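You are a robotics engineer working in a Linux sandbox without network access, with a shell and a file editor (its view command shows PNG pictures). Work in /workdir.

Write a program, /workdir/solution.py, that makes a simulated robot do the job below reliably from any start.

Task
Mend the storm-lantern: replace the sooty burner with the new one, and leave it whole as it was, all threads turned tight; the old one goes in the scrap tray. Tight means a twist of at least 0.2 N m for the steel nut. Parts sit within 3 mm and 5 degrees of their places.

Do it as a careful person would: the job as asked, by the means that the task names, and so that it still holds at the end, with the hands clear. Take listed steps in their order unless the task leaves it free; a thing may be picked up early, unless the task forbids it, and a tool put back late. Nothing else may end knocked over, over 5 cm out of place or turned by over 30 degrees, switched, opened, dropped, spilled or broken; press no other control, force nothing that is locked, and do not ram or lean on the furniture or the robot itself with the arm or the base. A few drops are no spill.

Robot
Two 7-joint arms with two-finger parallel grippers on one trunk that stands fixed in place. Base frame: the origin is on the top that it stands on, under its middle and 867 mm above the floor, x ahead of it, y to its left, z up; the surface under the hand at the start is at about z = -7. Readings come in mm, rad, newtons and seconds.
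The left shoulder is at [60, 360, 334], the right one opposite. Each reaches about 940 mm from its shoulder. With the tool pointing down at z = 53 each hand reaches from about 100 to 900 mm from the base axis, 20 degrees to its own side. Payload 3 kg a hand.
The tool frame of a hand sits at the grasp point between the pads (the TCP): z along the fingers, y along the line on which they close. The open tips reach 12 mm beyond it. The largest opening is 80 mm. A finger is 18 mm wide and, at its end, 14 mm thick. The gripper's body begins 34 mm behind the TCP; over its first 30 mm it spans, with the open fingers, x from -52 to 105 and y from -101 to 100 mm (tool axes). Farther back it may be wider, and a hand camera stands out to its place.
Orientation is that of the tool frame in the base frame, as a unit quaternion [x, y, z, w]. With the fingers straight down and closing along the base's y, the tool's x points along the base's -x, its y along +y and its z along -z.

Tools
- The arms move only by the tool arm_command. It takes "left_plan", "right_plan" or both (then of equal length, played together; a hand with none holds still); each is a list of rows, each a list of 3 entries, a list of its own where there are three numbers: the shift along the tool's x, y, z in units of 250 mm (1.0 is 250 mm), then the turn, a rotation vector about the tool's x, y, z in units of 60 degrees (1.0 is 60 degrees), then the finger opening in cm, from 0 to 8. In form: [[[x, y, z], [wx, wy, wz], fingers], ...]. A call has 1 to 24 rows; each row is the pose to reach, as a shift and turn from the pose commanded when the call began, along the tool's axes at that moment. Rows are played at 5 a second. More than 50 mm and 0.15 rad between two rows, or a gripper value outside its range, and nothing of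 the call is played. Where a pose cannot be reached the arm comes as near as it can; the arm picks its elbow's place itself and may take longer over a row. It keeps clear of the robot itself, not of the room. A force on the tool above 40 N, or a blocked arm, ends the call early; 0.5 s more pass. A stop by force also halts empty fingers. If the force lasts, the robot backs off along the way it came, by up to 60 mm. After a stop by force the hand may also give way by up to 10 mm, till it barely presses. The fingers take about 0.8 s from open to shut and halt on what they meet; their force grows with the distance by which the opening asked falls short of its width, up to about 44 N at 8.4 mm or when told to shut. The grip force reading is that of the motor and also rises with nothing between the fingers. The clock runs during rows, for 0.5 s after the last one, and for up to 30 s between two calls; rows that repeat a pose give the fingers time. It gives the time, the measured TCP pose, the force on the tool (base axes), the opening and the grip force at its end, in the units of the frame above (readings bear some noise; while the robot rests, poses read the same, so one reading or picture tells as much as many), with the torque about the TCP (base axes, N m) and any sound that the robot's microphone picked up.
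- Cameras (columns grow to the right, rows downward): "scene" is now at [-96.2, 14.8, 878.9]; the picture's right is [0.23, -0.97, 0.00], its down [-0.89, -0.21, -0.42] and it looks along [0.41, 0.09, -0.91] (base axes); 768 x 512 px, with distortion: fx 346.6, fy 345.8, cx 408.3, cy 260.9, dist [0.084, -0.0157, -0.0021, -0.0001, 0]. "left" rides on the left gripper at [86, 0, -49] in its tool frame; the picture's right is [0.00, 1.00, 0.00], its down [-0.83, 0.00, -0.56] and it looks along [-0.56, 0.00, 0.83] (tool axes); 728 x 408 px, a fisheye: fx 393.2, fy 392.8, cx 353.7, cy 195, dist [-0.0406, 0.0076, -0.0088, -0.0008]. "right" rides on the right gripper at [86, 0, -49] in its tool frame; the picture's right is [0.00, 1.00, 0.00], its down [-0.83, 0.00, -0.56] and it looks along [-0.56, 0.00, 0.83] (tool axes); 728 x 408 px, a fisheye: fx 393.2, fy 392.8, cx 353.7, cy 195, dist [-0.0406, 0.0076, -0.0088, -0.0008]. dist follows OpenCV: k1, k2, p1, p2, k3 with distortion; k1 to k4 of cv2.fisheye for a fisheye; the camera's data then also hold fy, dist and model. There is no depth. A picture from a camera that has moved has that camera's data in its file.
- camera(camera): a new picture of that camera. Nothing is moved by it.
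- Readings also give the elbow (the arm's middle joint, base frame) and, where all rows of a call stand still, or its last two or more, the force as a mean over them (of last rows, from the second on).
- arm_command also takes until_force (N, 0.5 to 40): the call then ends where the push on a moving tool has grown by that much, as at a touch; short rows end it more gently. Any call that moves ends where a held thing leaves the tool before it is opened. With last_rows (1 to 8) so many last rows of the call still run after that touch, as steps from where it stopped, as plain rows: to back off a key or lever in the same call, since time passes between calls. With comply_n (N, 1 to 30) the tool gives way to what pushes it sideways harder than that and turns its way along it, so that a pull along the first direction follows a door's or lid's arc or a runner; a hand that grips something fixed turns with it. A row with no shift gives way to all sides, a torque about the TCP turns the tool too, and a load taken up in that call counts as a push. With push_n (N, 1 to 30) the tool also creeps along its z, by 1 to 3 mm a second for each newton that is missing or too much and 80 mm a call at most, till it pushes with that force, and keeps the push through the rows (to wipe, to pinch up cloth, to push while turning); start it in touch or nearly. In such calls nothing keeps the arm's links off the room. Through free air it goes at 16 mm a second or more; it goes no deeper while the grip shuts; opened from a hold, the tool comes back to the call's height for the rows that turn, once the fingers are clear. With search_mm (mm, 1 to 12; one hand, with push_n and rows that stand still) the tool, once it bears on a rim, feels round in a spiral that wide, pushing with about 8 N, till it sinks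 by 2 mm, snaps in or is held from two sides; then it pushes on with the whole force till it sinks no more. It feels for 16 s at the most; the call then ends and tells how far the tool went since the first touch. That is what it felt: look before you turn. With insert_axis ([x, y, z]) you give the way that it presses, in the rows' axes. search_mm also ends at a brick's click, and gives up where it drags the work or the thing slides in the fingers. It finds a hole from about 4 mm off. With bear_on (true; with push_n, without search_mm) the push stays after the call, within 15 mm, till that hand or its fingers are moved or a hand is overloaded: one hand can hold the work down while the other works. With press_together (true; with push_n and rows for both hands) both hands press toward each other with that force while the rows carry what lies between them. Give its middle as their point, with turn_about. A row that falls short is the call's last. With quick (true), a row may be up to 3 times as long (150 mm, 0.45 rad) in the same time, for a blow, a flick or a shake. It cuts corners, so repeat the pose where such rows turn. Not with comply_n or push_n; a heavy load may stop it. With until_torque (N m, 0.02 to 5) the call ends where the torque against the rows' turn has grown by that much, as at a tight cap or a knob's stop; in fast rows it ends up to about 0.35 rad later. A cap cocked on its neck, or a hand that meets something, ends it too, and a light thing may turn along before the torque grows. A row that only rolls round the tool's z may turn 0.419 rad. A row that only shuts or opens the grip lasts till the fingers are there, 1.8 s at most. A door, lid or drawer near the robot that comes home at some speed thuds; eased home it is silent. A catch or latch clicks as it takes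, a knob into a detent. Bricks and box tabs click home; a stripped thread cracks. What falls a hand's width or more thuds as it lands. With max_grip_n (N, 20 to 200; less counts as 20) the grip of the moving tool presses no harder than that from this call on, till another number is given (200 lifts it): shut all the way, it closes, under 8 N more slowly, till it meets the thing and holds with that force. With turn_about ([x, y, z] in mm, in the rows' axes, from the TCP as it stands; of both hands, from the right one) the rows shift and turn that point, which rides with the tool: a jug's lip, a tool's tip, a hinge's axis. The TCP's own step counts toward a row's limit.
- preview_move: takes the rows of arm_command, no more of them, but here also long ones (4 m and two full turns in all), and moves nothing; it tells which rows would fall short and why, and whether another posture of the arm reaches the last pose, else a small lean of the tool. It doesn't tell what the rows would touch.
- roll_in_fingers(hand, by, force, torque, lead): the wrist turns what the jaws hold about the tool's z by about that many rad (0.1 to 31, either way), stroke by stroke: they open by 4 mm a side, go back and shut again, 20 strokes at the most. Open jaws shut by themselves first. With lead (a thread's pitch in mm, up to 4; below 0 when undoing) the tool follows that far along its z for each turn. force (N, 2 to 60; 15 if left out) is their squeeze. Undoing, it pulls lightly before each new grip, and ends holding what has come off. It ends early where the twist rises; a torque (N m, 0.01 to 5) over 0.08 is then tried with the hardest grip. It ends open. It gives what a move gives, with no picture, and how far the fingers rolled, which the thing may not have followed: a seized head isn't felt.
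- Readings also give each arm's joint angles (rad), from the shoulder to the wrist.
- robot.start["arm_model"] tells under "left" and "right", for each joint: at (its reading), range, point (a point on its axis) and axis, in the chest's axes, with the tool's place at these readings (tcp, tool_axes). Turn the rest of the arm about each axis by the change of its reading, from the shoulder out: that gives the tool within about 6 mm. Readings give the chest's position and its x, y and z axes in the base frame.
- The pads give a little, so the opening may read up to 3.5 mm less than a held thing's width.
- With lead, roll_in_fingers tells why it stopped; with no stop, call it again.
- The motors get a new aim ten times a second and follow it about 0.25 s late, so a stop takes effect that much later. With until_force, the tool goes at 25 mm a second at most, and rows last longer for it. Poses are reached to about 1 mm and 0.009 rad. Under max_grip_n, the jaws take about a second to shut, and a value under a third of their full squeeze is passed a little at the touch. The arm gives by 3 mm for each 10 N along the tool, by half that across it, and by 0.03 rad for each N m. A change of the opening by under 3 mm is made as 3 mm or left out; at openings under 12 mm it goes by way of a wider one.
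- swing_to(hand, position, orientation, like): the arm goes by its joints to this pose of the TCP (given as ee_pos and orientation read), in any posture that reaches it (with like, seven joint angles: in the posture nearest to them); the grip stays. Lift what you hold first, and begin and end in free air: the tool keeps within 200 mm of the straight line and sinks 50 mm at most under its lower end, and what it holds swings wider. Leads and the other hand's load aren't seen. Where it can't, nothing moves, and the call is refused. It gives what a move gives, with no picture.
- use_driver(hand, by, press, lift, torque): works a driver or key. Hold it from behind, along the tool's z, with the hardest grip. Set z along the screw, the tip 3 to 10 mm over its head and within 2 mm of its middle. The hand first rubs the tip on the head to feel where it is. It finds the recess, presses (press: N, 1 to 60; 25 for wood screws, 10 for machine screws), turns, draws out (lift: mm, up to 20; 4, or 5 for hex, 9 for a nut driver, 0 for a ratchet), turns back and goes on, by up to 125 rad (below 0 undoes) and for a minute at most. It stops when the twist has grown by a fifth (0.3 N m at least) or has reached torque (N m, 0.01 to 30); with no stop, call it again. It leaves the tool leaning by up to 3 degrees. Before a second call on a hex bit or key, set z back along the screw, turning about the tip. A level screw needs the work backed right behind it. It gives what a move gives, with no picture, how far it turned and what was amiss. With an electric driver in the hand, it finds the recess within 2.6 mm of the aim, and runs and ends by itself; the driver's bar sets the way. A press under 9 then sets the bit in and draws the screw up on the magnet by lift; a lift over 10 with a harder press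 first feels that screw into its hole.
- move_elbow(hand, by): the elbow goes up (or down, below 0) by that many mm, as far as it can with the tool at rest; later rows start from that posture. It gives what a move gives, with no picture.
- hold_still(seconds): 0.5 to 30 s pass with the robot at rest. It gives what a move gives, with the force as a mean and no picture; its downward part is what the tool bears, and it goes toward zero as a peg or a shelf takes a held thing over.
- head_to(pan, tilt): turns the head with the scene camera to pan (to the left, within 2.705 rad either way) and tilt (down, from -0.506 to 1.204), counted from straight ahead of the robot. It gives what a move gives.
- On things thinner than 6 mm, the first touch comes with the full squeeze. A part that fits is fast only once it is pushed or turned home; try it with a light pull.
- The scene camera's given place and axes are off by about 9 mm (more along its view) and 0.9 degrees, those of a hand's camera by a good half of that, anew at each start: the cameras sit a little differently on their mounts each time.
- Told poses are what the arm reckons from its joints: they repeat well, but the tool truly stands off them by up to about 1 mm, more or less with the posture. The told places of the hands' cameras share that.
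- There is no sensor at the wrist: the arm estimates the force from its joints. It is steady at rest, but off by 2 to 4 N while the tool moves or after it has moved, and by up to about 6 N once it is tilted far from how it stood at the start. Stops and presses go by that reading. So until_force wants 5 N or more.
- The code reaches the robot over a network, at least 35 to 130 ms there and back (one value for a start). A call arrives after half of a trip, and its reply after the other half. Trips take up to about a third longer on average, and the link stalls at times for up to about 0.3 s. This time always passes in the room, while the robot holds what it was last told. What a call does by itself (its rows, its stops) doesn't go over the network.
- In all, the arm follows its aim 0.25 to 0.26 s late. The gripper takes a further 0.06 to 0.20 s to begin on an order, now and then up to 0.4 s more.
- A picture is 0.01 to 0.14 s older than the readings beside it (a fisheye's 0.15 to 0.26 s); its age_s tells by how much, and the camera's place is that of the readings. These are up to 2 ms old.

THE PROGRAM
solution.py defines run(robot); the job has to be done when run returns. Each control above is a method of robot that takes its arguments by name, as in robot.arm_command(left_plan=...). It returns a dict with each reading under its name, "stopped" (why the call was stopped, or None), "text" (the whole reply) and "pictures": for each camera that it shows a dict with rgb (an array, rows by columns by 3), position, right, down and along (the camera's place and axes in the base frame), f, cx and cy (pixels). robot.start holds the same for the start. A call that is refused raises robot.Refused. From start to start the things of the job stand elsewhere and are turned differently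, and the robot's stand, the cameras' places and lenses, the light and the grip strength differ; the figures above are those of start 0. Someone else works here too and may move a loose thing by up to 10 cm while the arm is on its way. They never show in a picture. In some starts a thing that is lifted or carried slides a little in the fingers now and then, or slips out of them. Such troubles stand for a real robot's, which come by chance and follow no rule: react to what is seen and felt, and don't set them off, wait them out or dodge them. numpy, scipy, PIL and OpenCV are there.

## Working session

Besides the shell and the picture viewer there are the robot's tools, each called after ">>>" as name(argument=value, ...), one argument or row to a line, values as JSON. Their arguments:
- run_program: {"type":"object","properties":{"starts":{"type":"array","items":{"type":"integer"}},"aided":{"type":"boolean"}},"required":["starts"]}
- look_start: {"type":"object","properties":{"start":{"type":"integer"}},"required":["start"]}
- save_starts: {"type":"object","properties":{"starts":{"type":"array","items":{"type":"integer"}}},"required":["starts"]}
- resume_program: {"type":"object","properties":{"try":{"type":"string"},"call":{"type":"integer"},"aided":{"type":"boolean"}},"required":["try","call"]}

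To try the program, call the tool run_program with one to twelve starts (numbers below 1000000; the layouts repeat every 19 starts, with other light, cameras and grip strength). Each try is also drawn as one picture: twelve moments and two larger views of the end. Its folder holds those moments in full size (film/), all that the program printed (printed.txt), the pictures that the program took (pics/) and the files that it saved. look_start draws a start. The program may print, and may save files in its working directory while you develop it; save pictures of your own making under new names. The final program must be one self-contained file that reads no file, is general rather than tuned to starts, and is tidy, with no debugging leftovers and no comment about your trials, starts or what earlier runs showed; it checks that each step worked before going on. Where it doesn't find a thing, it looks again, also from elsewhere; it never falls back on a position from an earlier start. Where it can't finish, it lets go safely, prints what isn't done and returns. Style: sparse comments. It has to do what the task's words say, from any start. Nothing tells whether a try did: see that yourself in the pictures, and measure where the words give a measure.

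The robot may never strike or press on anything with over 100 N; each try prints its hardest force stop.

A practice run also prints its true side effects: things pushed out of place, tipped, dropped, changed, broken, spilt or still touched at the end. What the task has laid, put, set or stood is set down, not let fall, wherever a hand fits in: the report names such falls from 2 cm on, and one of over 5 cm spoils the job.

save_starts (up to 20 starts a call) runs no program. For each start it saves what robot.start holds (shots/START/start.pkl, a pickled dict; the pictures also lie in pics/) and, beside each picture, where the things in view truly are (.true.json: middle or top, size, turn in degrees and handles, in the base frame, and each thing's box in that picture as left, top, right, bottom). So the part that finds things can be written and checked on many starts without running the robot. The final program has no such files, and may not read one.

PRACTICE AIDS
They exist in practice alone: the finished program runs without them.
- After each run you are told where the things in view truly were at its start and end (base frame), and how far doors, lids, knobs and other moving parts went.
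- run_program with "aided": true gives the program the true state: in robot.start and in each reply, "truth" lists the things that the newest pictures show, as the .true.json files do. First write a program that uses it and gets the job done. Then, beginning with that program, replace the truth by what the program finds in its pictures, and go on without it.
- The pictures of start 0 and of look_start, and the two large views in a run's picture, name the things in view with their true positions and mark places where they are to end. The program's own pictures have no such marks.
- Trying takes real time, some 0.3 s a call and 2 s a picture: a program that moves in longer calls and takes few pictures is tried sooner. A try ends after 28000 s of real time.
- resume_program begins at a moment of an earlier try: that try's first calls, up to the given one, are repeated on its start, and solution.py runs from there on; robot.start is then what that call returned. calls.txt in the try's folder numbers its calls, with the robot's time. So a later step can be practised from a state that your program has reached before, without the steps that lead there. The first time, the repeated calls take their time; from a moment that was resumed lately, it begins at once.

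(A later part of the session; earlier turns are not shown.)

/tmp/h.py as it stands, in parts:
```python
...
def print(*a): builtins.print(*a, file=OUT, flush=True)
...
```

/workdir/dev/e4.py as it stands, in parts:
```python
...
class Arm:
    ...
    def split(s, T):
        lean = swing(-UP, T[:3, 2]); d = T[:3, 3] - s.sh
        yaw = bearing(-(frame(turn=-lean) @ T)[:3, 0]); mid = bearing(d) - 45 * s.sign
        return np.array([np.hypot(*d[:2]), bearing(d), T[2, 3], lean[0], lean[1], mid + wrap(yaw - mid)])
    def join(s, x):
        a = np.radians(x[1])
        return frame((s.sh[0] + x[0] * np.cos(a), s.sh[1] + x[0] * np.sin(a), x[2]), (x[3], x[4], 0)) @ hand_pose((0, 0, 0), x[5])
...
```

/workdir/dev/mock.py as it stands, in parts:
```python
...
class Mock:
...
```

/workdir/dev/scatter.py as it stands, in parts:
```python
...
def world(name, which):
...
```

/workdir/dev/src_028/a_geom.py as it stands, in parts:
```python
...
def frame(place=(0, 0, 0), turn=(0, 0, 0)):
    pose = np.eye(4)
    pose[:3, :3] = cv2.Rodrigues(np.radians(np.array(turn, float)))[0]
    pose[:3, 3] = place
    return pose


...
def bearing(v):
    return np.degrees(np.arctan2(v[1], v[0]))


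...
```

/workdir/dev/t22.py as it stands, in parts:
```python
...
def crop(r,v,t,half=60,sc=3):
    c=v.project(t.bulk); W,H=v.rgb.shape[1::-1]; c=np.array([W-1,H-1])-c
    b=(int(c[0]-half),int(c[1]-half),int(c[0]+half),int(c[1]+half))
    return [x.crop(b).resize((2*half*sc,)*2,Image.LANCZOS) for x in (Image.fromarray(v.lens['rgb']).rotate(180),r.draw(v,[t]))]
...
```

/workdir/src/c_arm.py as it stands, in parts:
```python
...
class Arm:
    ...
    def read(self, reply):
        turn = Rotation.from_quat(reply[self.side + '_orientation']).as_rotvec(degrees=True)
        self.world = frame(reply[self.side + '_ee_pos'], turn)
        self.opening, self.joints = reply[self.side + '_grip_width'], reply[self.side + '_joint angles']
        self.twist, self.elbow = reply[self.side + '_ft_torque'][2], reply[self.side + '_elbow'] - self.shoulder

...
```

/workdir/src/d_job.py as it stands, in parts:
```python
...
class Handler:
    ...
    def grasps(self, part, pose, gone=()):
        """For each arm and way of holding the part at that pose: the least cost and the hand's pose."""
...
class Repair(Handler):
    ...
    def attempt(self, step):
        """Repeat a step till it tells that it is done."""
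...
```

View /workdir/dev/mont.png

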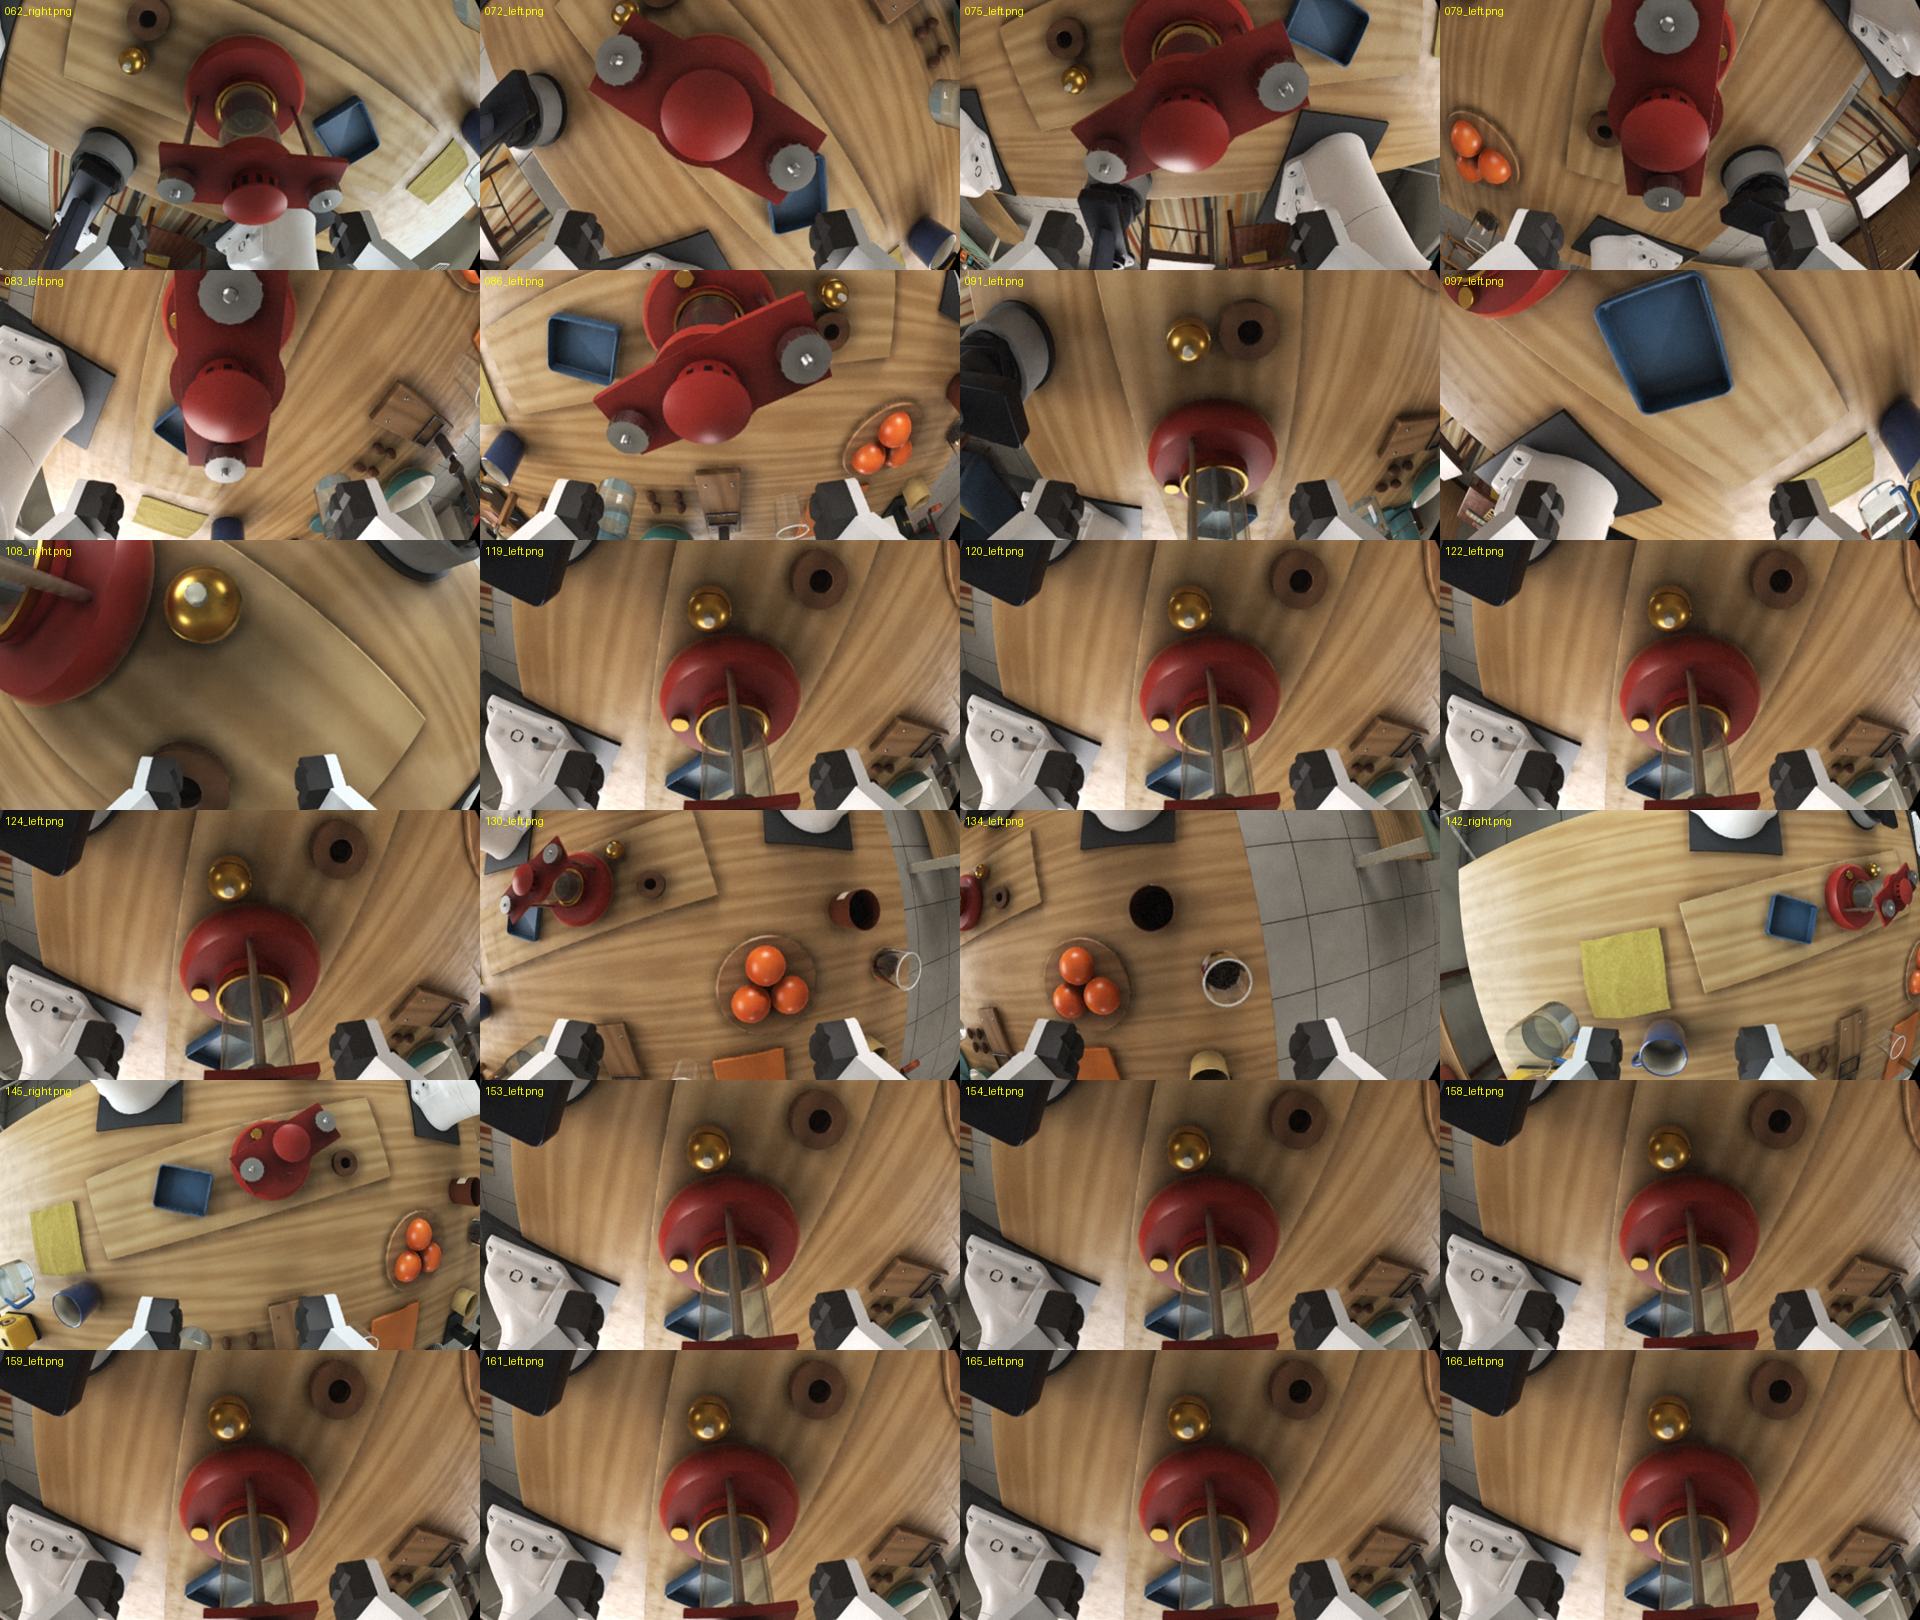

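```bash
cd /workdir && cat src/a_geom.py; cat build.sh; cat dev/mock.py | head -150
```

```text
"""Mend the storm-lantern: open it, swap the sooty burner for the new one, close it tight.

Lengths are in mm, angles in degrees, poses are 4 x 4 matrices.
"""
from contextlib import suppress
from functools import partial
from itertools import groupby, product
from operator import itemgetter

import cv2
import numpy as np
from numpy.linalg import inv, norm
from scipy.ndimage import binary_erosion, gaussian_filter1d, maximum_filter1d
from scipy.spatial import ConvexHull
from scipy.spatial.distance import cdist
from scipy.spatial.transform import Rotation

UP = np.array([0., 0., 1.])
FIRST = itemgetter(0)
STEEP = -.55  # the fingers point down by at least this much


class Setback(Exception):
    """A step went wrong in a way that another try may put right."""


class Failure(Exception):
    """The job cannot be finished."""


# ---------------------------------------------------------------- geometry

def frame(place=(0, 0, 0), turn=(0, 0, 0)):
    pose = np.eye(4)
    pose[:3, :3] = cv2.Rodrigues(np.radians(np.array(turn, float)))[0]
    pose[:3, 3] = place
    return pose


def carry(pose, points):
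    return np.asarray(points, float) @ pose[:3, :3].T + pose[:3, 3]


def raised(pose, height):
    return frame(UP * height) @ pose


def backed(pose, distance):
    return pose @ frame(-UP * distance)


def turned(pose, angle):
    """The pose turned about the vertical through its own origin."""
    return frame(pose[:3, 3], UP * angle) @ frame(-pose[:3, 3]) @ pose


def hand_pose(place, yaw=0, pitch=0):
    """Fingers down; a positive pitch lifts the camera's side of the hand."""
    return frame(place, UP * yaw) @ frame(turn=(0, 180 + pitch, 0))


def unit(v):
    return v / (norm(v, axis=-1, keepdims=True) + 1e-12)


def bearing(v):
    return np.degrees(np.arctan2(v[1], v[0]))


def wrap(angle, span=360):
    return (angle + span / 2) % span - span / 2


def swing(a, b):
    """The shortest turn that takes direction a to direction b."""
    axis = np.cross(a, b)
    return unit(axis) * bearing((a @ b, norm(axis)))


def rotvec(pose):
    return Rotation.from_matrix(pose[:3, :3]).as_rotvec(degrees=True)


def apart(a, b):
    """Distance and angle between two poses."""
    return norm(a[:3, 3] - b[:3, 3]), norm(rotvec(inv(a) @ b))


# ---------------------------------------------------------------- shapes

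class Solid:
    """A convex piece; its paint names the kind of edge that it shows in a picture."""

    def __init__(self, paint, points, corners=None):
        self.paint, self.points = paint, np.array(points, float)
        corners = self.points if corners is None else corners
        self.middle = self.points.mean(0)
        self.size = norm(self.points - self.middle, axis=1).max()
        opaque = paint not in ('glass', 'bore') and np.ptp(corners, axis=0).min() > 0.01
        self.faces = np.unique(ConvexHull(corners).equations.round(4), axis=0) if opaque else None
        rng = np.random.default_rng(0)
        a, b = rng.choice(corners, (2, int(3 * self.size)))
        self.cloud = np.r_[corners, a + (b - a) * rng.random((len(a), 1))]

    def cut(self, points, eye):
        """Which of the points it hides from the eye, and which it stands behind."""
        hit, front = np.zeros((2, len(points)), bool)
        if self.faces is None:
            return hit, front
        rays = unit(eye - points)
        off = self.middle - points
        near = (off ** 2).sum(1) - (off * rays).sum(1) ** 2 < self.size ** 2
        if near.any():
            slope = rays[near] @ self.faces[:, :3].T
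            t = -(points[near] @ self.faces[:, :3].T + self.faces[:, 3]) / (slope + 1e-12)
            leave = np.where(slope > 0, t, 1e9).min(1)
            hit[near] = np.where(slope < 0, t, -1e9).max(1) < leave - 0.05
            front[near] = leave > 0.4
        return hit & front, hit & ~front


def lathe(paint, *profile, x=0.):
    a = np.radians(np.arange(0, 360, 5))
    rings = np.array([np.c_[x + r * np.cos(a), r * np.sin(a), z + 0 * a] for r, z in profile])
    return Solid(paint, rings.reshape(-1, 3), rings[:, ::3].reshape(-1, 3))


def box(paint, xs, ys, zs):
    return Solid(paint, [(x, y, z) for x in xs for y in ys for z in zs])


def prism(paint, xs, *section):
    return Solid(paint, [(x, y, z) for x in xs for y, z in section])


def burner(paint, wick):
    return [lathe(paint, (16.5, 10), (16.5, 26.65)), lathe(paint, (8.3, 0), (8.3, 10)),
            lathe(paint, (16.9, 26.65), (14.8, 30), (10.9, 35.5), (5.6, 39)), lathe(wick, (4, 39), (4, 46))]


POSTS = (55, -55)
THREAD = 6  # turns of 1 mm that a nut makes on its post
TANK = [lathe('red', (68.8, 0), (70.9, 8), (71.8, 18), (71.3, 28), (63.5, 39.2)), lathe(None, (32, 39.2), (32, 49)),
        lathe('brass', (34.3, 57.8)), lathe('hollow', (31, 57.8)), lathe('dark', (10.5, 49.05)),
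        *[lathe('post', (3, 39.2), (3, 184.5), (2, 185.5), x=x) for x in POSTS],
        *[lathe('steel', (7.5, 154.3), (7.5, 159.3), x=x) for x in POSTS]]
HOOD = [box('red', (-69, 69), (-26.7, 26.7), (8.1, 14)), lathe('red', (32.8, 0), (32.8, 14)),
        lathe('red', (17, 14), (17, 34)), lathe('red', (22.1, 35.9), (16, 38.9), (8, 43)),
        *[lathe('hole', (4.15, 14.05), x=x) for x in POSTS]]
NUT = [lathe('steel', (13.5, 4), (13.5, 15)), lathe('steel', (8, 0), (8, 4)),
       *[lathe('face', (13.5, z)) for z in (3.98, 15.02)],
       *[lathe('dark', (3.1, z)) for z in (-.05, 15.05)] * 3]  # the bore counts thrice: it tells the two sides apart
CHIMNEY = [lathe('glass', (27.9, 0), (27.9, 110)), lathe('bore', (25.1, 0), (25.1, 110)), lathe('rim', (27.9, 110))]
TRAY = [box('blue', (-48, 48), (-38, 38), (1, 4)),
        *[box('blue', (46.5 * s, 49.2 * s), (-39.2, 39.2), (0, 21.5)) for s in (1, -1)],
        *[box('blue', (-49.2, 49.2), (36.5 * s, 39.2 * s), (0, 21.5)) for s in (1, -1)]]
STAND = [lathe('brown', (26, 0), (26, 14)), lathe('dark', (9.5, 14.05))]
BOARD = box(None, (-88, 88), (-310, 310), (-9, 0)).points
FINGER = [box('white', (8.75,), (9.41, 14.49), (-5, 10.08)), box('dark', (-8.75, 8.75), (0.07, 9.41), (-5, 9.93)),
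          prism('white', (9.5,), (14.77, -5), (28.08, -25), (18.18, -25), (9.41, -5)),
          box(None, (-8, 8), (9, 13), (-5, 10)), prism(None, (-9, 9), (0, -6), (14, -6), (0, -25), (26, -25))]


class Body:
    """Solids at a pose in the frame of what carries them; without a base, in the room."""

    def __init__(self, solids, pose, base=None, height=0.):
        self.solids, self.pose, self.base, self.height = solids, pose, base, height

    @property
    def world(self):
        return world_of(self.base) @ self.pose

    @property
    def centre(self):
        return carry(self.world, UP * self.height)

    def attach(self, base):
        self.pose, self.base = inv(world_of(base)) @ self.world, base

    def nudge(self, step):
        pivot = carry(self.pose, UP * self.height)
        self.pose = frame(pivot + step[:3], step[3:]) @ frame(-pivot) @ self.pose


def world_of(base):
    return np.eye(4) if base is None else base.world


class Thing(Body):
    """A thing of the job; a round one can rest at any of the given tilts."""

    def __init__(self, name, solids, height=0., tilts=None):
        super().__init__(solids, None, None, height)
        self.name, self.round, self.tilts, self.lost = name, bool(tilts), tilts or (0,), True
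        self.paint, self.cloud = solids[0].paint, np.concatenate([solid.cloud for solid in solids])
        self.radius, self.top = norm(self.cloud[:, :2], axis=1).max(), self.cloud[:, 2].max()
        self.dropped, self.fumbles = False, 0

    @property
    def points(self):
        return carry(self.world, self.cloud)

    @property
    def bulk(self):
        return carry(self.world, self.solids[0].middle)

    @property
    def tilt(self):
        return np.degrees(np.arccos(self.world[2, 2].clip(-1, 1)))

    def resting(self, tilt, yaw):
        """Its pose on a level top, with its bulk over the origin."""
        pose = frame(turn=UP * yaw) @ frame(turn=(0, tilt, 0))
        pose[:3, 3] = -np.r_[carry(pose, self.solids[0].middle)[:2], carry(pose, self.cloud)[:, 2].min()]
        return pose

    def rests(self):
        return [self.resting(tilt, yaw) for tilt in self.tilts
                for yaw in (range(0, 180, 15) if not self.round else range(0, 360, 30) if tilt % 180 else (0,))]

    def upend(self):
        self.pose = self.pose @ frame(2 * self.solids[0].middle, (180, 0, 0))

    def topple(self):
        """Let it fall into the nearest of its resting tilts."""
        floor, lean = self.points[:, 2].min(), swing(UP, self.pose[:3, 2])
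        self.nudge(np.r_[0, 0, 0, unit(lean) * min(self.tilts, key=lambda tilt: abs(tilt - norm(lean))) - lean])
        self.pose = raised(self.pose, floor - self.points[:, 2].min())

    def spread(self, shift, rise):
        """How far a fit may move it while it rests."""
        lying = 25 < self.tilt < 155
        return shift, shift, rise, .01 + 2 * lying, .01 + 2 * lying, 2 * shift if lying or not self.round else .01


class Part(Thing):
    """A part of the lantern. It is gripped at `height` from straight above, else at `waist`;
    it comes to rest at `seat` on its `home` and is free of it `depth` higher."""
    leans = (0,)  # how far off a resting tilt it may be let go

    def __init__(self, name, solids, home, seat, depth, height, waist, width, gap, squeeze=30, tilts=None):
        super().__init__(name, solids, height, tilts)
        self.home, self.seat, self.depth, self.waist = home, frame(seat), depth, waist
        self.width, self.gap, self.squeeze = width, gap, squeeze

    @property
    def goal(self):
        return self.home.world @ self.seat

    @property
    def seated(self):
        off = (self.world - self.goal)[:3, 3]
        return norm(off[:2]) < 4 and -9 < off[2] < 4.5 and self.tilt < 6

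    def holds(self, pose, step):
        """The ways of holding it at that pose, each with the poses that the hand may have."""
        floor = carry(pose, self.cloud)[:, 2].min()
        if not self.round:
            sides = [(0,), (180,)]
        elif abs(pose[2, 2]) > .95:
            sides = [range(0, 360, step)]
        else:
            sides = [bearing(pose[2]) + np.add.outer((0, 180), range(-(24 // step) * step, 25, 2 * step)).ravel()]
        for (side, spins), bend in product(enumerate(sides), range(-180, 180, 10)):
            hands = [pose @ hand_pose(UP * (self.waist if bend else self.height), spin, bend) for spin in spins]
            yield bend, side, [raised(hand, max(floor + 2 - carry(hand, CORNERS[:8])[:, 2].min(), 0))
                               for hand in hands if hand[2, 2] < STEEP]

    def set_downs(self, grasp):
        """The tilts at which it can be left from that grasp, the most upright first, with the hand's pose by it."""
        grasp = frame(turn=UP * (90 - bearing(grasp[:, 1])) * self.round) @ grasp
        for tilt in dict.fromkeys(s * tilt for tilt in ((90,) if self.lost else self.tilts) for s in (1, -1)):
            for lean in self.leans:
                hand = self.resting(tilt + lean, 0) @ grasp
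                if hand[2, 2] < STEEP and carry(hand, CORNERS)[:, 2].min() > 1.2:
                    yield tilt, inv(self.resting(tilt, 0)) @ hand
                    break

    def least_tilt(self, grasp):
        return next((abs(tilt) for tilt, _ in self.set_downs(grasp)), np.inf)


class Nut(Part):
    """A nut; its seat is the start of the thread, and `turns` tells how far down that it is."""
    leans = 0, 10, -10, 17, -17

    def __init__(self, home, x):
        super().__init__('nut', NUT, home, (x, 0, 165.5 + THREAD), 14, 15.5, 15.5, 26, 36, tilts=(0, 90, 180))
        self.turns = THREAD

    @property
    def sunk(self):
        return np.clip((self.seat - self.pose)[2, 3], 0, THREAD)

    def wind(self, turns):
        self.turns += turns
        self.pose = raised(self.seat, -np.clip(self.turns, 0, THREAD))


#!/bin/sh
cd /workdir; cat src/a_geom.py src/b_vision.py src/c_arm.py src/d_job.py "$@" > solution.py; python -m py_compile solution.py
import pickle, sys, json, glob, time
exec(''.join(open('src/'+f).read() for f in ('a_geom.py','b_vision.py','c_arm.py','d_job.py')))
np.set_printoptions(precision=0, suppress=True, linewidth=200)
class Mock:
    class Refused(Exception): pass
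    def __init__(s, n):
        s.start=pickle.load(open(f'shots/{n}/start.pkl','rb')); s.rep=dict(s.start); s.t=0; s.calls=0; s.pics=0
        s.T={}
        for f in glob.glob(f'shots/{n}/pics/*.true.json'):
            d=json.load(open(f)); d=d if isinstance(d,list) else d.get('things',d)
            for t in d: s.T[t['name']]=t
    def arm_command(s, left_plan=None, right_plan=None, until_force=None, **k):
        side='left' if left_plan else 'right'; rows=left_plan or right_plan; s.calls+=1; s.t+=.6+.2*len(rows)
        P=frame(s.rep[side+'_ee_pos'],Rotation.from_quat(s.rep[side+'_orientation']).as_rotvec(degrees=True)); Q=P
        for r in rows:
            N=P@frame(np.array(r[0])*250,np.array(r[1])*60); d,a=apart(Q,N); rv=rotvec(inv(Q)@N)
            assert d<=50 and (a<8.59 or a<24 and norm(rv[:2])<.05),(d,a,rv); Q=N
        if until_force==7 and abs(P[2,3]-Q[2,3]-40)<.1: Q=raised(Q,16)
        s.rep[side+'_ee_pos']=Q[:3,3]; s.rep[side+'_orientation']=Rotation.from_matrix(Q[:3,:3]).as_quat()
        g=round(rows[-1][2]*10); s.rep[side+'_grip_width']=g+14 if g in (12,51,41,19) else g
        s.rep['stopped']='as much as was asked' if until_force==7 else None; s.rep['text']=''
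        s.rep[side+'_ft_torque']=[0,0,.4*(g==12 and rows[-1][1][2]>.05)]
        return s.rep
    def preview_move(s, **k): assert len(list(k.values())[0])<=24; return dict(text='')
    def camera(s, camera): s.pics+=1; return s.start
    def hold_still(s, **k): return s.rep
    def swing_to(s, hand, position, orientation, like): s.rep[hand+'_ee_pos']=position; s.rep[hand+'_orientation']=orientation; s.rep[hand+'_joint angles']=like; return s.rep
    def move_elbow(s, **k): return s.rep
def fit(*a,**k): pass
def match(*a,**k): return 1
def seat_camera(*a): pass
def find(views, thing, *a, **k):
    if thing.name=='burner stand':
        b=a[1]; on=(b.overhang(b.clutter[:,:2])<-5)&(b.clutter[:,2]<75)
        if not on.any(): return 0
        thing.pose=frame((*np.median(b.clutter[on],0)[:2],b.top)); b.clutter=b.clutter[norm(b.clutter[:,:2]-thing.pose[:2,3],axis=1)>50]; b.done=True; return 1
    if thing.pose is None:
        if thing.name=='scrap tray': t=M.T['scrap']; thing.pose=frame(np.array(t.get('top',t.get('centre')))-UP*4,UP*t['yaw'])
        else:
            t,h=(M.T['red lantern tank'],92.7) if thing.name=='lantern' else (M.T['new burner'],23)
            thing.pose=frame(t['centre'],UP*t['yaw'])@frame(turn=(0,t['tilt'],0))@frame(-UP*h)
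    return 1
def track(*a,**k): return 1
def chart(s, views, scene, lantern):
    import os
    if hasattr(s,'done'): return
    if os.path.exists(f'dev/bench_{n}.pkl'):
        b=pickle.load(open(f'dev/bench_{n}.pkl','rb')); vars(s).update(b if isinstance(b,dict) else vars(b)); return
    s.top=lantern.world[2,3]; s.table=s.top-9; s.board=frame(lantern.world[:3,3]); s.bare=~ON_ROBOT&(GRID[...,0]<500)
Bench.chart=chart
og,ol=Arm.grip,Arm.let_go
def tell(a,w,p):
    pitch=np.degrees(np.arcsin(a.aim[2,0])); m='%s%s:%s%s p%.0f'%(a.side[0],w,p.name[:4],a.aim[:2,3],pitch)+(' t%.0f'%p.tilt if p.tilt>3 else '')
    if out and out[-1][0]==m: out[-1][1]+=1
    else: out.append([m,1])
Arm.grip=lambda a,p,*x:(tell(a,'+',p),og(a,p,*x))[1]; Arm.let_go=lambda a,h:(tell(a,'-',a.load),ol(a,h))[1]
import os
if os.environ.get('FAST'):
    THREAD_=THREAD
    def fast_unscrew(j,nut):
        if nut.base is j.lantern: nut.turns=0; nut.wind(0)
        return ou(j,nut)
    ou,ord_=Repair.unscrew,Repair.run_down; Repair.unscrew=fast_unscrew
    def fast_run(j,nut):
        if nut.base is j.lantern: nut.turns=5.5; nut.wind(0)
        return ord_(j,nut)
    Repair.run_down=fast_run
if os.environ.get('DBG'):
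    ogr=Handler.grasps
    def gr(j,part,pose,*a):
        f=ogr(j,part,pose,*a)
        if part.name.startswith(os.environ['DBG']): print('  grasps',pose[:3,3],' '.join('%s%d/%d:%.0f'%(k[0].side[0],k[1],k[2],v[0]) for k,v in sorted(f.items(),key=lambda kv:kv[1][0])[:40]))
        return f
    Handler.grasps=gr; TRIES=4
if os.environ.get('SPOT'):
    obp=Handler.best_place; CNT=[0]
    def bp(j,part,arm,grasp,takers):
        if part.name.startswith(os.environ['SPOT']):
            points,best=j.obstacles(part),{}
            for tilt in j.set_down_tilts(part,grasp)[:1]:
                for cost,pose in j.spare_places(part,tilt):
                    e=j.choose([(0,arm,pose@grasp)],part.gap,points)[0]
                    if e==np.inf: continue
                    c=[cost,e,j.retake_cost(part,pose,dict.fromkeys(j.arms,0) if tilt else takers)]
                    k=tuple(pose[:2,3].round(-1))
                    if sum(c)<best.get(k,[1e9])[0]: best[k]=[sum(c),*c,tilt]
            for k,v in sorted(best.items(),key=lambda kv:kv[1][0])[:8]: print(np.array(k),np.array(v))
            print(); CNT[0]+=1
            if CNT[0]>int(os.environ.get('N',0)): raise SystemExit
        return obp(j,part,arm,grasp,takers)
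    Handler.best_place=bp
for n in map(int,sys.argv[1:] if __name__=='__main__' else ()):
    M=Mock(n); out=[]; t0=time.time()
    try: run(M)
    finally: print(n,'cpu %.0f robot %.0f calls %d pics %d'%(time.time()-t0,M.t,M.calls,M.pics),' '.join(m.replace(' p0','').replace(' p-0','').replace('.','')+('x%d'%c if c>1 else '') for m,c in out))
```

```bash
cd /workdir && nproc && cat dev/scatter.py dev/sc.sh dev/sm.sh; cat > dev/t50.py <<'E'
import sys
argv=sys.argv; __name__='x'
exec(open('dev/mock.py').read())
n=145%19; M=Mock(n); out=[]
j=Repair(M); j.attempt(j.get_bearings)
print(j.lantern.world[:3,3], j.new.world[:3,3])
fitted=[t for t in j.things if t.base is j.lantern]
j.new.pose=frame((169,-17,j.bench.top))
for gone in ((),fitted):
    f=j.grasps(j.new,j.new.world,gone)
    print(len(gone),' '.join('%s%d/%d:%.0f yaw%.0f'%(k[0].side[0],k[1],k[2],v[0],bearing(-v[1][:3,0])) for k,v in sorted(f.items(),key=lambda kv:kv[1][0])[:40]))
E
python dev/t50.py
```

```text
2
# planner-only test: a part is dropped at random; can the step be finished?
import os; os.environ['FAST']='1'
__name__='x'; exec(open('dev/mock.py').read())
import io, contextlib
def world(name, which):
    global M,out
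    log=pickle.load(open(f'runs/{name}/log.pkl','rb')); M=Mock(int(name.split('start')[1])%19); out=[]; j=Repair(M)
    for l in log:
        if l['kind']=='bench': vars(j.bench).update(l)
    sts=[l['after'] for l in log if 'after' in l and all(x[2] in (None,'lantern') for x in l['after'])]
    on=lambda st:[x[0][:3] for x in st if x[2]=='lantern']
    want={'new':[], 'sooty':['soo'], 'nut':['soo'] if os.environ.get('EARLY') else ['new','hoo','chi'], 'chimney':['new']}[which]
    st=next((s for s in sts if on(s)==want),None)
    if st is None: return None
    if len(st)>len(j.things): j.things.append(Thing('burner stand',STAND,tilts=(0,)))
    for t,(n,p,b,lost) in zip(j.things,st): t.pose,t.lost,t.base=p,lost,j.lantern if b else None
    for a in j.arms: a.tuck()
    return j
def go(j,which):
    step={'new':partial(j.install,j.new),'chimney':partial(j.install,j.chimney),'sooty':j.scrap,'nut':partial(j.tidy if os.environ.get('EARLY') else j.install,j.nuts[0])}[which]; f=io.StringIO(); t=time.time()
    try:
        with contextlib.redirect_stdout(f): j.attempt(step)
        res='ok  '
    except Failure: res='FAIL'
    return res+' cpu%.0f '%(time.time()-t)+' '.join(m.replace(' p0','').replace(' p-0','').replace('.','') for m,c in out[:8])+' '+str(sorted({l[14:34] for l in f.getvalue().split('\n') if l}))
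names=sorted(d[5:] for d in glob.glob('runs/024*')+glob.glob('runs/020*') if os.path.exists(d+'/log.pkl'))
for a in sys.argv[1:]:
    if ':' in a:
        name,which,x,y,tilt,yaw=a.split(':'); j=world(name,which); p=j.nuts[0] if which=='nut' else getattr(j,which); xy=np.array([x,y],float); tilt,yaw=int(tilt),int(yaw)
    else:
        rng=np.random.default_rng(int(a)); which=['new','nut','sooty','nut','chimney'][int(a)%5]; j=None
        while j is None: name=rng.choice(names); j=world(name,which)
        p=j.nuts[0] if which=='nut' else getattr(j,which); p.attach(None); room=j.bench.room(j.others(p))
        while True:
            xy=j.lantern.centre[:2]+rng.normal(size=2)*(70,120); tilt,yaw=rng.choice(p.tilts[1:]),rng.uniform(0,360)
            if xy[0]>120 and sample(room,cells(carry(frame((*xy,0))@p.resting(tilt,yaw),p.cloud))[None]).min()>1: break
    p.base=None; p.pose=frame((*xy,j.bench.level(xy)))@p.resting(tilt,yaw)
    print(a,name[4:],which,xy,'t%d'%tilt,'L%.0f'%norm(xy-j.lantern.centre[:2]),go(j,which),flush=True)
#!/bin/bash
cd /workdir; export OMP_NUM_THREADS=1 OPENBLAS_NUM_THREADS=1
printf '%s\n' "$@" | xargs -P2 -n1 python3 dev/scatter.py 2>&1 | sed -u 's/\[ */[/g; s/  */ /g; s/:[a-z][a-z ]*\[/[/g' | cut -c1-${W:-250}
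#!/bin/bash
cd /workdir
for d in runs/$1_start*; do r=${d#runs/}; echo "== $r"; ./pl.sh $r ${2:-170} | grep -E 'Trying|Stopped|leant|blocked|preview|review #|thud|Traceback|Error|REFUSED|sound|out of its' | uniq | head -${3:-14}; done
[237. -95.   5.] [188.  38.   5.]
0 
5 r40/0:8 yaw102 r50/0:8 yaw102 r30/0:9 yaw102 r20/0:20 yaw108
```

```bash
cd /workdir && cat dev/pc.py; ls runs/048_start149/pics | grep png | sort -n | sed 's/.png//' | tr '\n' ' '; head -c 600 runs/048_start149/calls.txt
```

```text
import sys, json, glob, os, numpy as np
run=sys.argv[1]; lo,hi=(int(sys.argv[2]),int(sys.argv[3])) if len(sys.argv)>2 else (0,1e9)
C=np.array([[0,1,0],[-.83,0,-.56],[-.56,0,.83]]).T
pics=[f for f in sorted(glob.glob(f'runs/{run}/pics/*.json'), key=lambda f:int(os.path.basename(f).split('_')[0])) if 'true' not in f and '/000_' not in f]
k=0;t0=0;line=[]
for l in open(f'runs/{run}/calls.txt'):
    if not l[0].isdigit(): continue
    n,t,_,kind=l.split()[:4]; n=int(n);t=float(t)
    if kind=='camera':
        f=pics[k];k+=1;d=json.load(open(f));b=os.path.basename(f)
        R=np.array([d[x] for x in('right','down','along')]).T@np.linalg.inv(C); p=np.array(d['position'])-R@[86,0,-49]
        if lo<=n<=hi: print(' '.join(line),'#%d %s %s y%d l%d'%(n,b[:-5],','.join(str(int(x)) for x in p),np.degrees(np.arctan2(-R[1,0],-R[0,0])),np.degrees(np.arccos(min(1,-R[2,2])))))
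        line=[]
    else: line.append({'arm_command':'','preview_move':'p','swing_to':'S','hold_still':'H'}[kind]+('%.1f'%(t-t0) if kind!='preview_move' else ''))
    t0=t
000_left 000_right 000_scene 011_left 014_left 023_right 026_right 032_right 036_right 039_right 043_right 047_right 055_right 068_left 076_left 084_left 092_left 100_left 105_left 115_right 129_left 142_left 149_left 153_left 166_left 178_left 190_left 202_left 213_left 225_left 240_left 252_left 266_left 280_left 294_left 303_left 315_left 326_left 340_left 353_left 367_left 380_left 392_left 403_left 415_left 429_left 442_left 454_left 467_left 474_left 484_left 490_left 499_right 509_right 519_right 528_right 538_right 548_right 557_right 566_right 575_right 586_right 594_right 603_right 609_right 613_right 615_right 623_right 631_right 637_right 645_right 647_right 654_right 661_right 667_right 671_right 673_right 680_right 685_right 692_right 697_right 707_right 709_right 716_right 721_right 732_right 734_right 741_right 746_right 756_right 758_right 765_right 771_right 785_right 787_right 794_right 806_left 812_left 824_left 835_left 848_left 858_left 867_left 878_left 889_left 901_left 910_left 921_left 932_left 941_left 953_left 962_left 973_left 984_left 994_left 1009_right 1021_right 1025_right 1027_right 1037_right 1039_right 1047_right 1049_right 1059_right 1068_right 1078_right 1088_right 1099_right 1108_right 1117_right 1126_right 1134_right 1136_right 1138_right 1140_right 1142_right 1144_right 1146_right 1148_right 1150_right 1152_right 1154_right 1156_right 1159_right 1172_left 1178_left 1180_left 1182_left 1184_left 1186_left 1188_left 1190_left 1195_left 1201_left 1203_left 1205_left 1207_left 1209_left 1211_left 1213_left 1218_left 1226_left 1228_left 1230_left 1232_left 1234_left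 1236_left 1238_left 1244_left 1252_left 1254_left 1256_left 1258_left 1260_left 1262_left 1264_left 1269_left 1277_left 1279_left 1281_left 1283_left 1285_left 1287_left 1289_left 1294_left 1300_left 1302_left 1304_left 1306_left 1308_left 1310_left 1312_left 1317_left 1324_left 1326_left 1328_left 1330_left 1332_left 1334_left 1336_left 1338_left 1343_left 1350_left 1352_left 1354_left 1356_left 1358_left 1360_left 1362_left 1367_left 1375_left 1377_left 1379_left 1381_left 1383_left 1385_left 1387_left 1389_left 1394_left 1402_left 1404_left 1406_left 1408_left 1411_left 1413_left 1415_left 1417_left 1422_left 1430_left 1432_left 1434_left 1436_left 1438_left 1440_left 1442_left 1444_left 1449_left 1457_left 1459_left 1461_left 1463_left 1465_left 1467_left 1472_left 1478_left 1480_left 1482_left 1484_left 1486_left 1488_left 1493_left 1502_left 1504_left 1506_left 1508_left 1510_left 1512_left 1514_left 1519_left 1527_left 1529_left 1532_left 1539_right 1540_right 1 3.0 s arm_command
2 6.0 s arm_command
3 11.4 s arm_command
4 12.5 s swing_to
5 14.9 s arm_command
6 16.4 s swing_to
7 16.4 s preview_move
8 16.6 s camera
9 19.0 s arm_command
10 19.1 s preview_move
11 19.2 s camera
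12 21.6 s arm_command
13 23.5 s swing_to
14 25.9 s arm_command
15 27.2 s swing_to
16 28.8 s swing_to
17 28.9 s preview_move
18 29.0 s camera
19 31.4 s arm_command
20 31.6 s preview_move
21 31.7 s camera
22 47.0 s arm_command
23 48.2 s swing_to
24 49.4 s swing_to
25 49.5 s preview_move
26 49.6 s camera
27 55.0 s arm_command
28 55.1 s preview_move
29 55.2 s camera
30 57.7 s arm_comm
```

View /workdir/runs/048_start149/film.png

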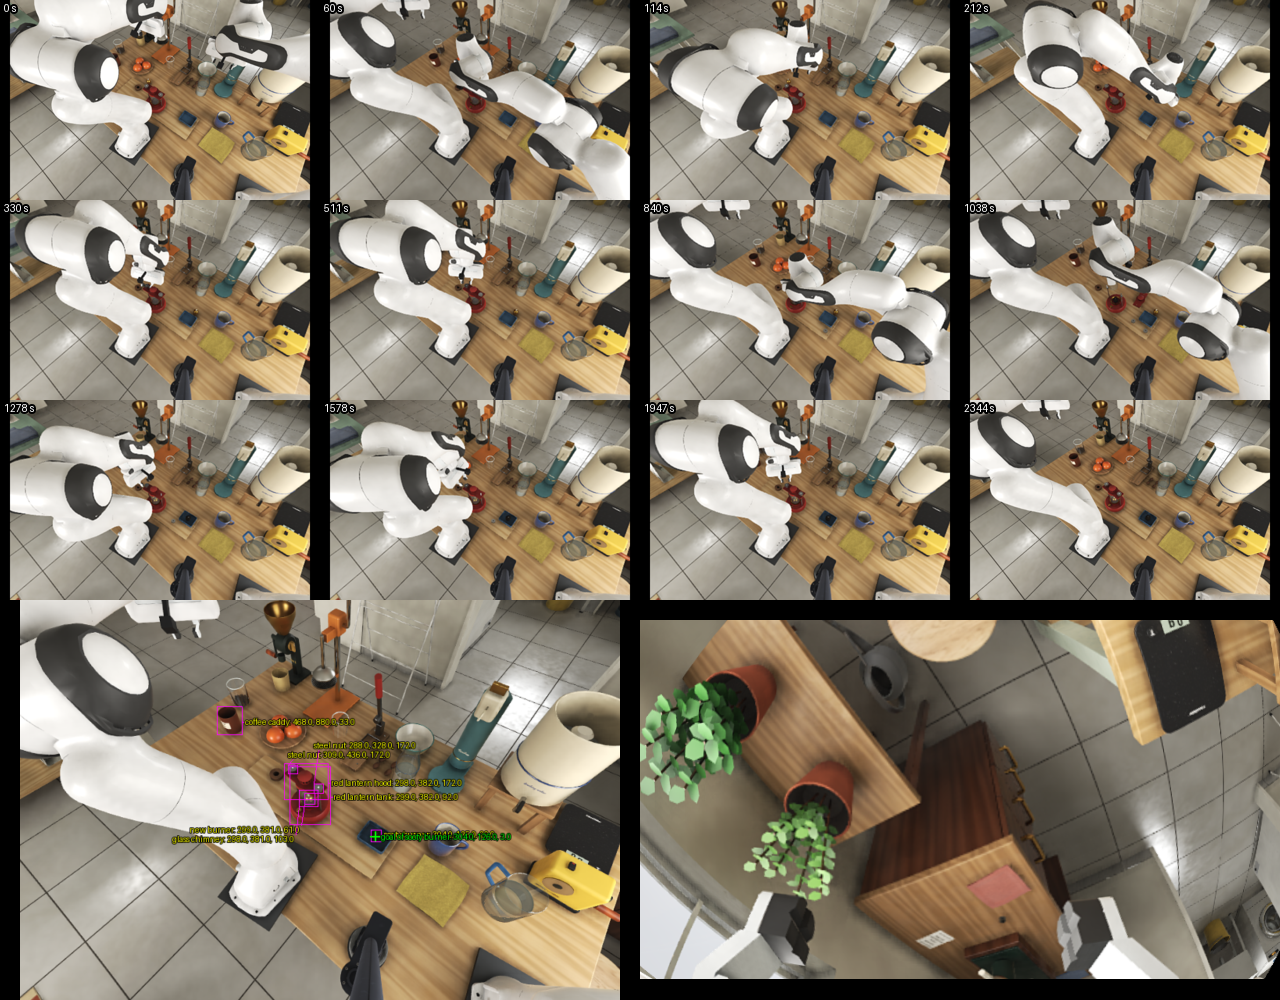

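```bash
cd /workdir && python dev/pc.py 048_start149 135 470 | cut -c1-110; echo ...; python dev/pc.py 048_start149 740 950 | cut -c1-110; python - <<'E'
from PIL import Image, ImageDraw
ns='153 178 213 252 294 340 392 442 474 812 848 889 932 973 994 1172 1218 1269 1317 1367 1422 1472 1519 1532'.split()
W=Image.new('RGB',(6*320,4*300))
for i,n in enumerate(ns):
    im=Image.open(f'runs/048_start149/pics/{n}_left.png').convert('RGB').crop((274,235,434,385)).resize((320,300))
    ImageDraw.Draw(im).text((5,5),n,fill='yellow')
    W.paste(im,(i%6*320,i//6*300))
W.save('dev/mont.png')
E
```

```text
1.7 1.0 1.0 1.8 1.2 3.0 1.2 2.8 4.4 p #139 166_left 314,429,212 y10 l30
1.6 1.0 1.0 2.0 1.4 3.0 1.0 2.8 4.3 p #150 178_left 314,430,212 y10 l30
1.7 1.0 1.0 1.8 1.4 3.0 1.5 2.8 4.5 p #161 190_left 315,429,211 y10 l29
1.6 1.0 1.0 1.9 2.3 3.0 2.3 2.8 4.1 p #172 202_left 314,432,212 y22 l30
1.6 1.0 1.9 1.4 2.8 1.0 2.8 4.3 p #182 213_left 315,430,213 y10 l30
1.7 1.0 1.1 1.8 2.3 3.1 1.7 2.8 4.4 p #193 225_left 314,429,212 y10 l30
1.6 1.0 1.0 1.8 1.6 3.0 1.0 2.8 2.4 4.7 p 1.2 #206 240_left 305,418,215 y-49 l20
1.6 2.1 1.6 4.2 1.4 2.8 2.5 4.2 p 1.0 #217 252_left 306,418,215 y-49 l19
1.7 1.0 1.0 1.8 1.6 4.2 1.6 2.8 2.4 4.2 p 1.0 #230 266_left 306,418,215 y-49 l20
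1.7 1.0 1.0 1.8 1.6 4.2 1.7 2.8 2.3 4.3 p 1.0 #243 280_left 306,418,216 y-49 l20
1.6 1.0 1.0 1.8 1.6 4.2 2.0 2.8 2.4 4.2 p 1.0 #256 294_left 306,417,217 y-49 l20
1.6 1.0 1.0 1.8 2.4 2.8 p 1.1 #265 303_left 315,431,213 y22 l30
1.7 1.0 1.0 1.8 1.5 2.7 1.3 2.8 4.1 p #276 315_left 314,433,213 y22 l29
1.6 1.0 1.0 1.8 1.6 2.8 1.2 2.9 4.1 p #287 326_left 314,433,213 y22 l30
1.6 1.0 1.2 1.8 1.4 2.8 1.2 2.8 2.4 4.6 p 1.0 #300 340_left 306,417,216 y-49 l20
1.6 1.0 1.8 1.6 4.2 1.2 2.8 2.4 4.2 p 1.0 #312 353_left 305,418,216 y-49 l20
1.7 1.0 1.0 1.8 1.4 4.2 1.6 1.2 2.4 4.2 p 1.0 #325 367_left 306,418,216 y-49 l20
1.6 1.0 1.0 1.9 1.3 4.3 1.2 1.2 2.3 4.2 p 1.0 #338 380_left 306,418,216 y-49 l20
1.7 1.0 1.0 1.8 1.4 4.2 1.6 1.2 5.5 p #349 392_left 307,418,217 y-49 l20
1.7 1.0 1.0 1.8 1.4 4.2 1.2 1.2 5.6 p #360 403_left 306,418,218 y-49 l19
1.7 1.0 1.0 1.8 1.4 4.3 1.2 1.2 5.5 p #371 415_left 306,418,218 y-49 l19
1.6 1.0 1.0 1.9 1.6 4.2 1.2 1.2 2.4 4.5 p 1.1 #384 429_left 306,411,216 y-61 l30
1.6 1.0 1.0 1.8 1.4 4.8 1.4 1.2 2.4 5.0 p 1.0 #397 442_left 307,412,216 y-61 l30
1.6 2.0 1.6 4.8 1.4 1.2 2.4 5.0 p 1.0 #408 454_left 306,412,216 y-61 l29
1.6 1.0 1.0 1.8 1.4 4.8 1.4 1.2 2.4 5.0 p 1.0 #421 467_left 306,412,217 y-61 l30
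1.6 2.0 1.4 4.8 1.8 #427 474_left 298,426,204 y94 l29
2.9 5.4 2.1 p 0.9 S1.4 S1.8 p 2.2 #437 484_left 219,101,85 y-120 l29
2.1 2.8 2.8 1.2 1.4 #443 490_left 210,85,46 y-120 l29
2.0 5.2 S2.0 6.4 3.7 p 1.6 #451 499_right 287,317,214 y24 l2
1.6 1.0 1.0 1.9 1.2 3.0 1.2 2.6 3.3 #461 509_right 289,318,216 y24 l2
...
3.6 5.6 4.2 S2.1 3.0 p 1.0 S1.2 S1.3 p 1.2 #750 806_left 298,442,218 y94 l29
1.1 2.0 2.1 1.5 1.0 #756 812_left 302,436,219 y78 l20
1.1 1.0 1.0 1.8 2.0 4.2 1.2 1.2 5.4 p #767 824_left 302,436,218 y78 l20
1.5 2.0 1.6 4.2 1.3 1.2 2.1 4.2 p 1.0 #778 835_left 301,436,218 y78 l19
1.6 1.0 1.0 1.8 1.6 4.2 1.2 2.8 2.1 4.6 p 1.0 #791 848_left 298,443,214 y94 l29
1.5 2.0 1.6 2.6 1.2 2.8 3.7 p #800 858_left 298,443,214 y94 l29
1.4 2.0 1.7 2.6 1.2 2.8 3.7 p #809 867_left 299,443,214 y94 l29
1.4 1.0 1.0 1.8 1.6 2.6 1.2 2.8 3.7 p #820 878_left 299,444,214 y94 l29
1.6 1.0 1.0 1.8 1.6 2.6 1.2 2.8 3.8 p #831 889_left 298,443,213 y94 l29
1.5 1.0 1.0 1.8 1.4 2.6 1.1 2.8 3.7 p #842 901_left 299,444,214 y94 l29
1.5 2.0 1.6 2.6 1.4 2.8 3.8 p #851 910_left 299,444,213 y94 l29
1.6 1.0 1.0 1.8 1.6 2.6 1.2 2.8 3.8 p #862 921_left 299,444,213 y94 l29
1.6 1.0 1.0 1.8 1.6 2.7 1.2 2.8 3.8 p #873 932_left 299,444,213 y94 l29
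1.5 2.0 1.6 2.8 1.4 2.8 3.9 p #882 941_left 299,444,213 y94 l29
1.4 1.1 1.0 1.8 1.6 2.8 1.2 2.8 3.9 p #893 953_left 299,444,212 y94 l29
1.5 2.0 1.6 2.8 1.2 2.8 5.0 p #902 962_left 299,444,212 y94 l29
1.5 1.0 1.0 1.8 1.6 2.8 1.4 2.8 5.0 p #913 973_left 299,446,213 y94 l29
1.5 1.1 1.0 1.8 1.6 2.8 1.2 2.8 5.0 p #924 984_left 298,445,211 y95 l29
1.5 2.0 1.6 2.8 1.2 2.8 5.0 p #933 994_left 298,445,212 y95 l30
1.5 1.0 1.0 1.8 1.6 2.8 1.0 2.8 5.7 S2.5 5.6 1.8 p 2.8 #948 1009_right 240,200,50 y83 l2
```

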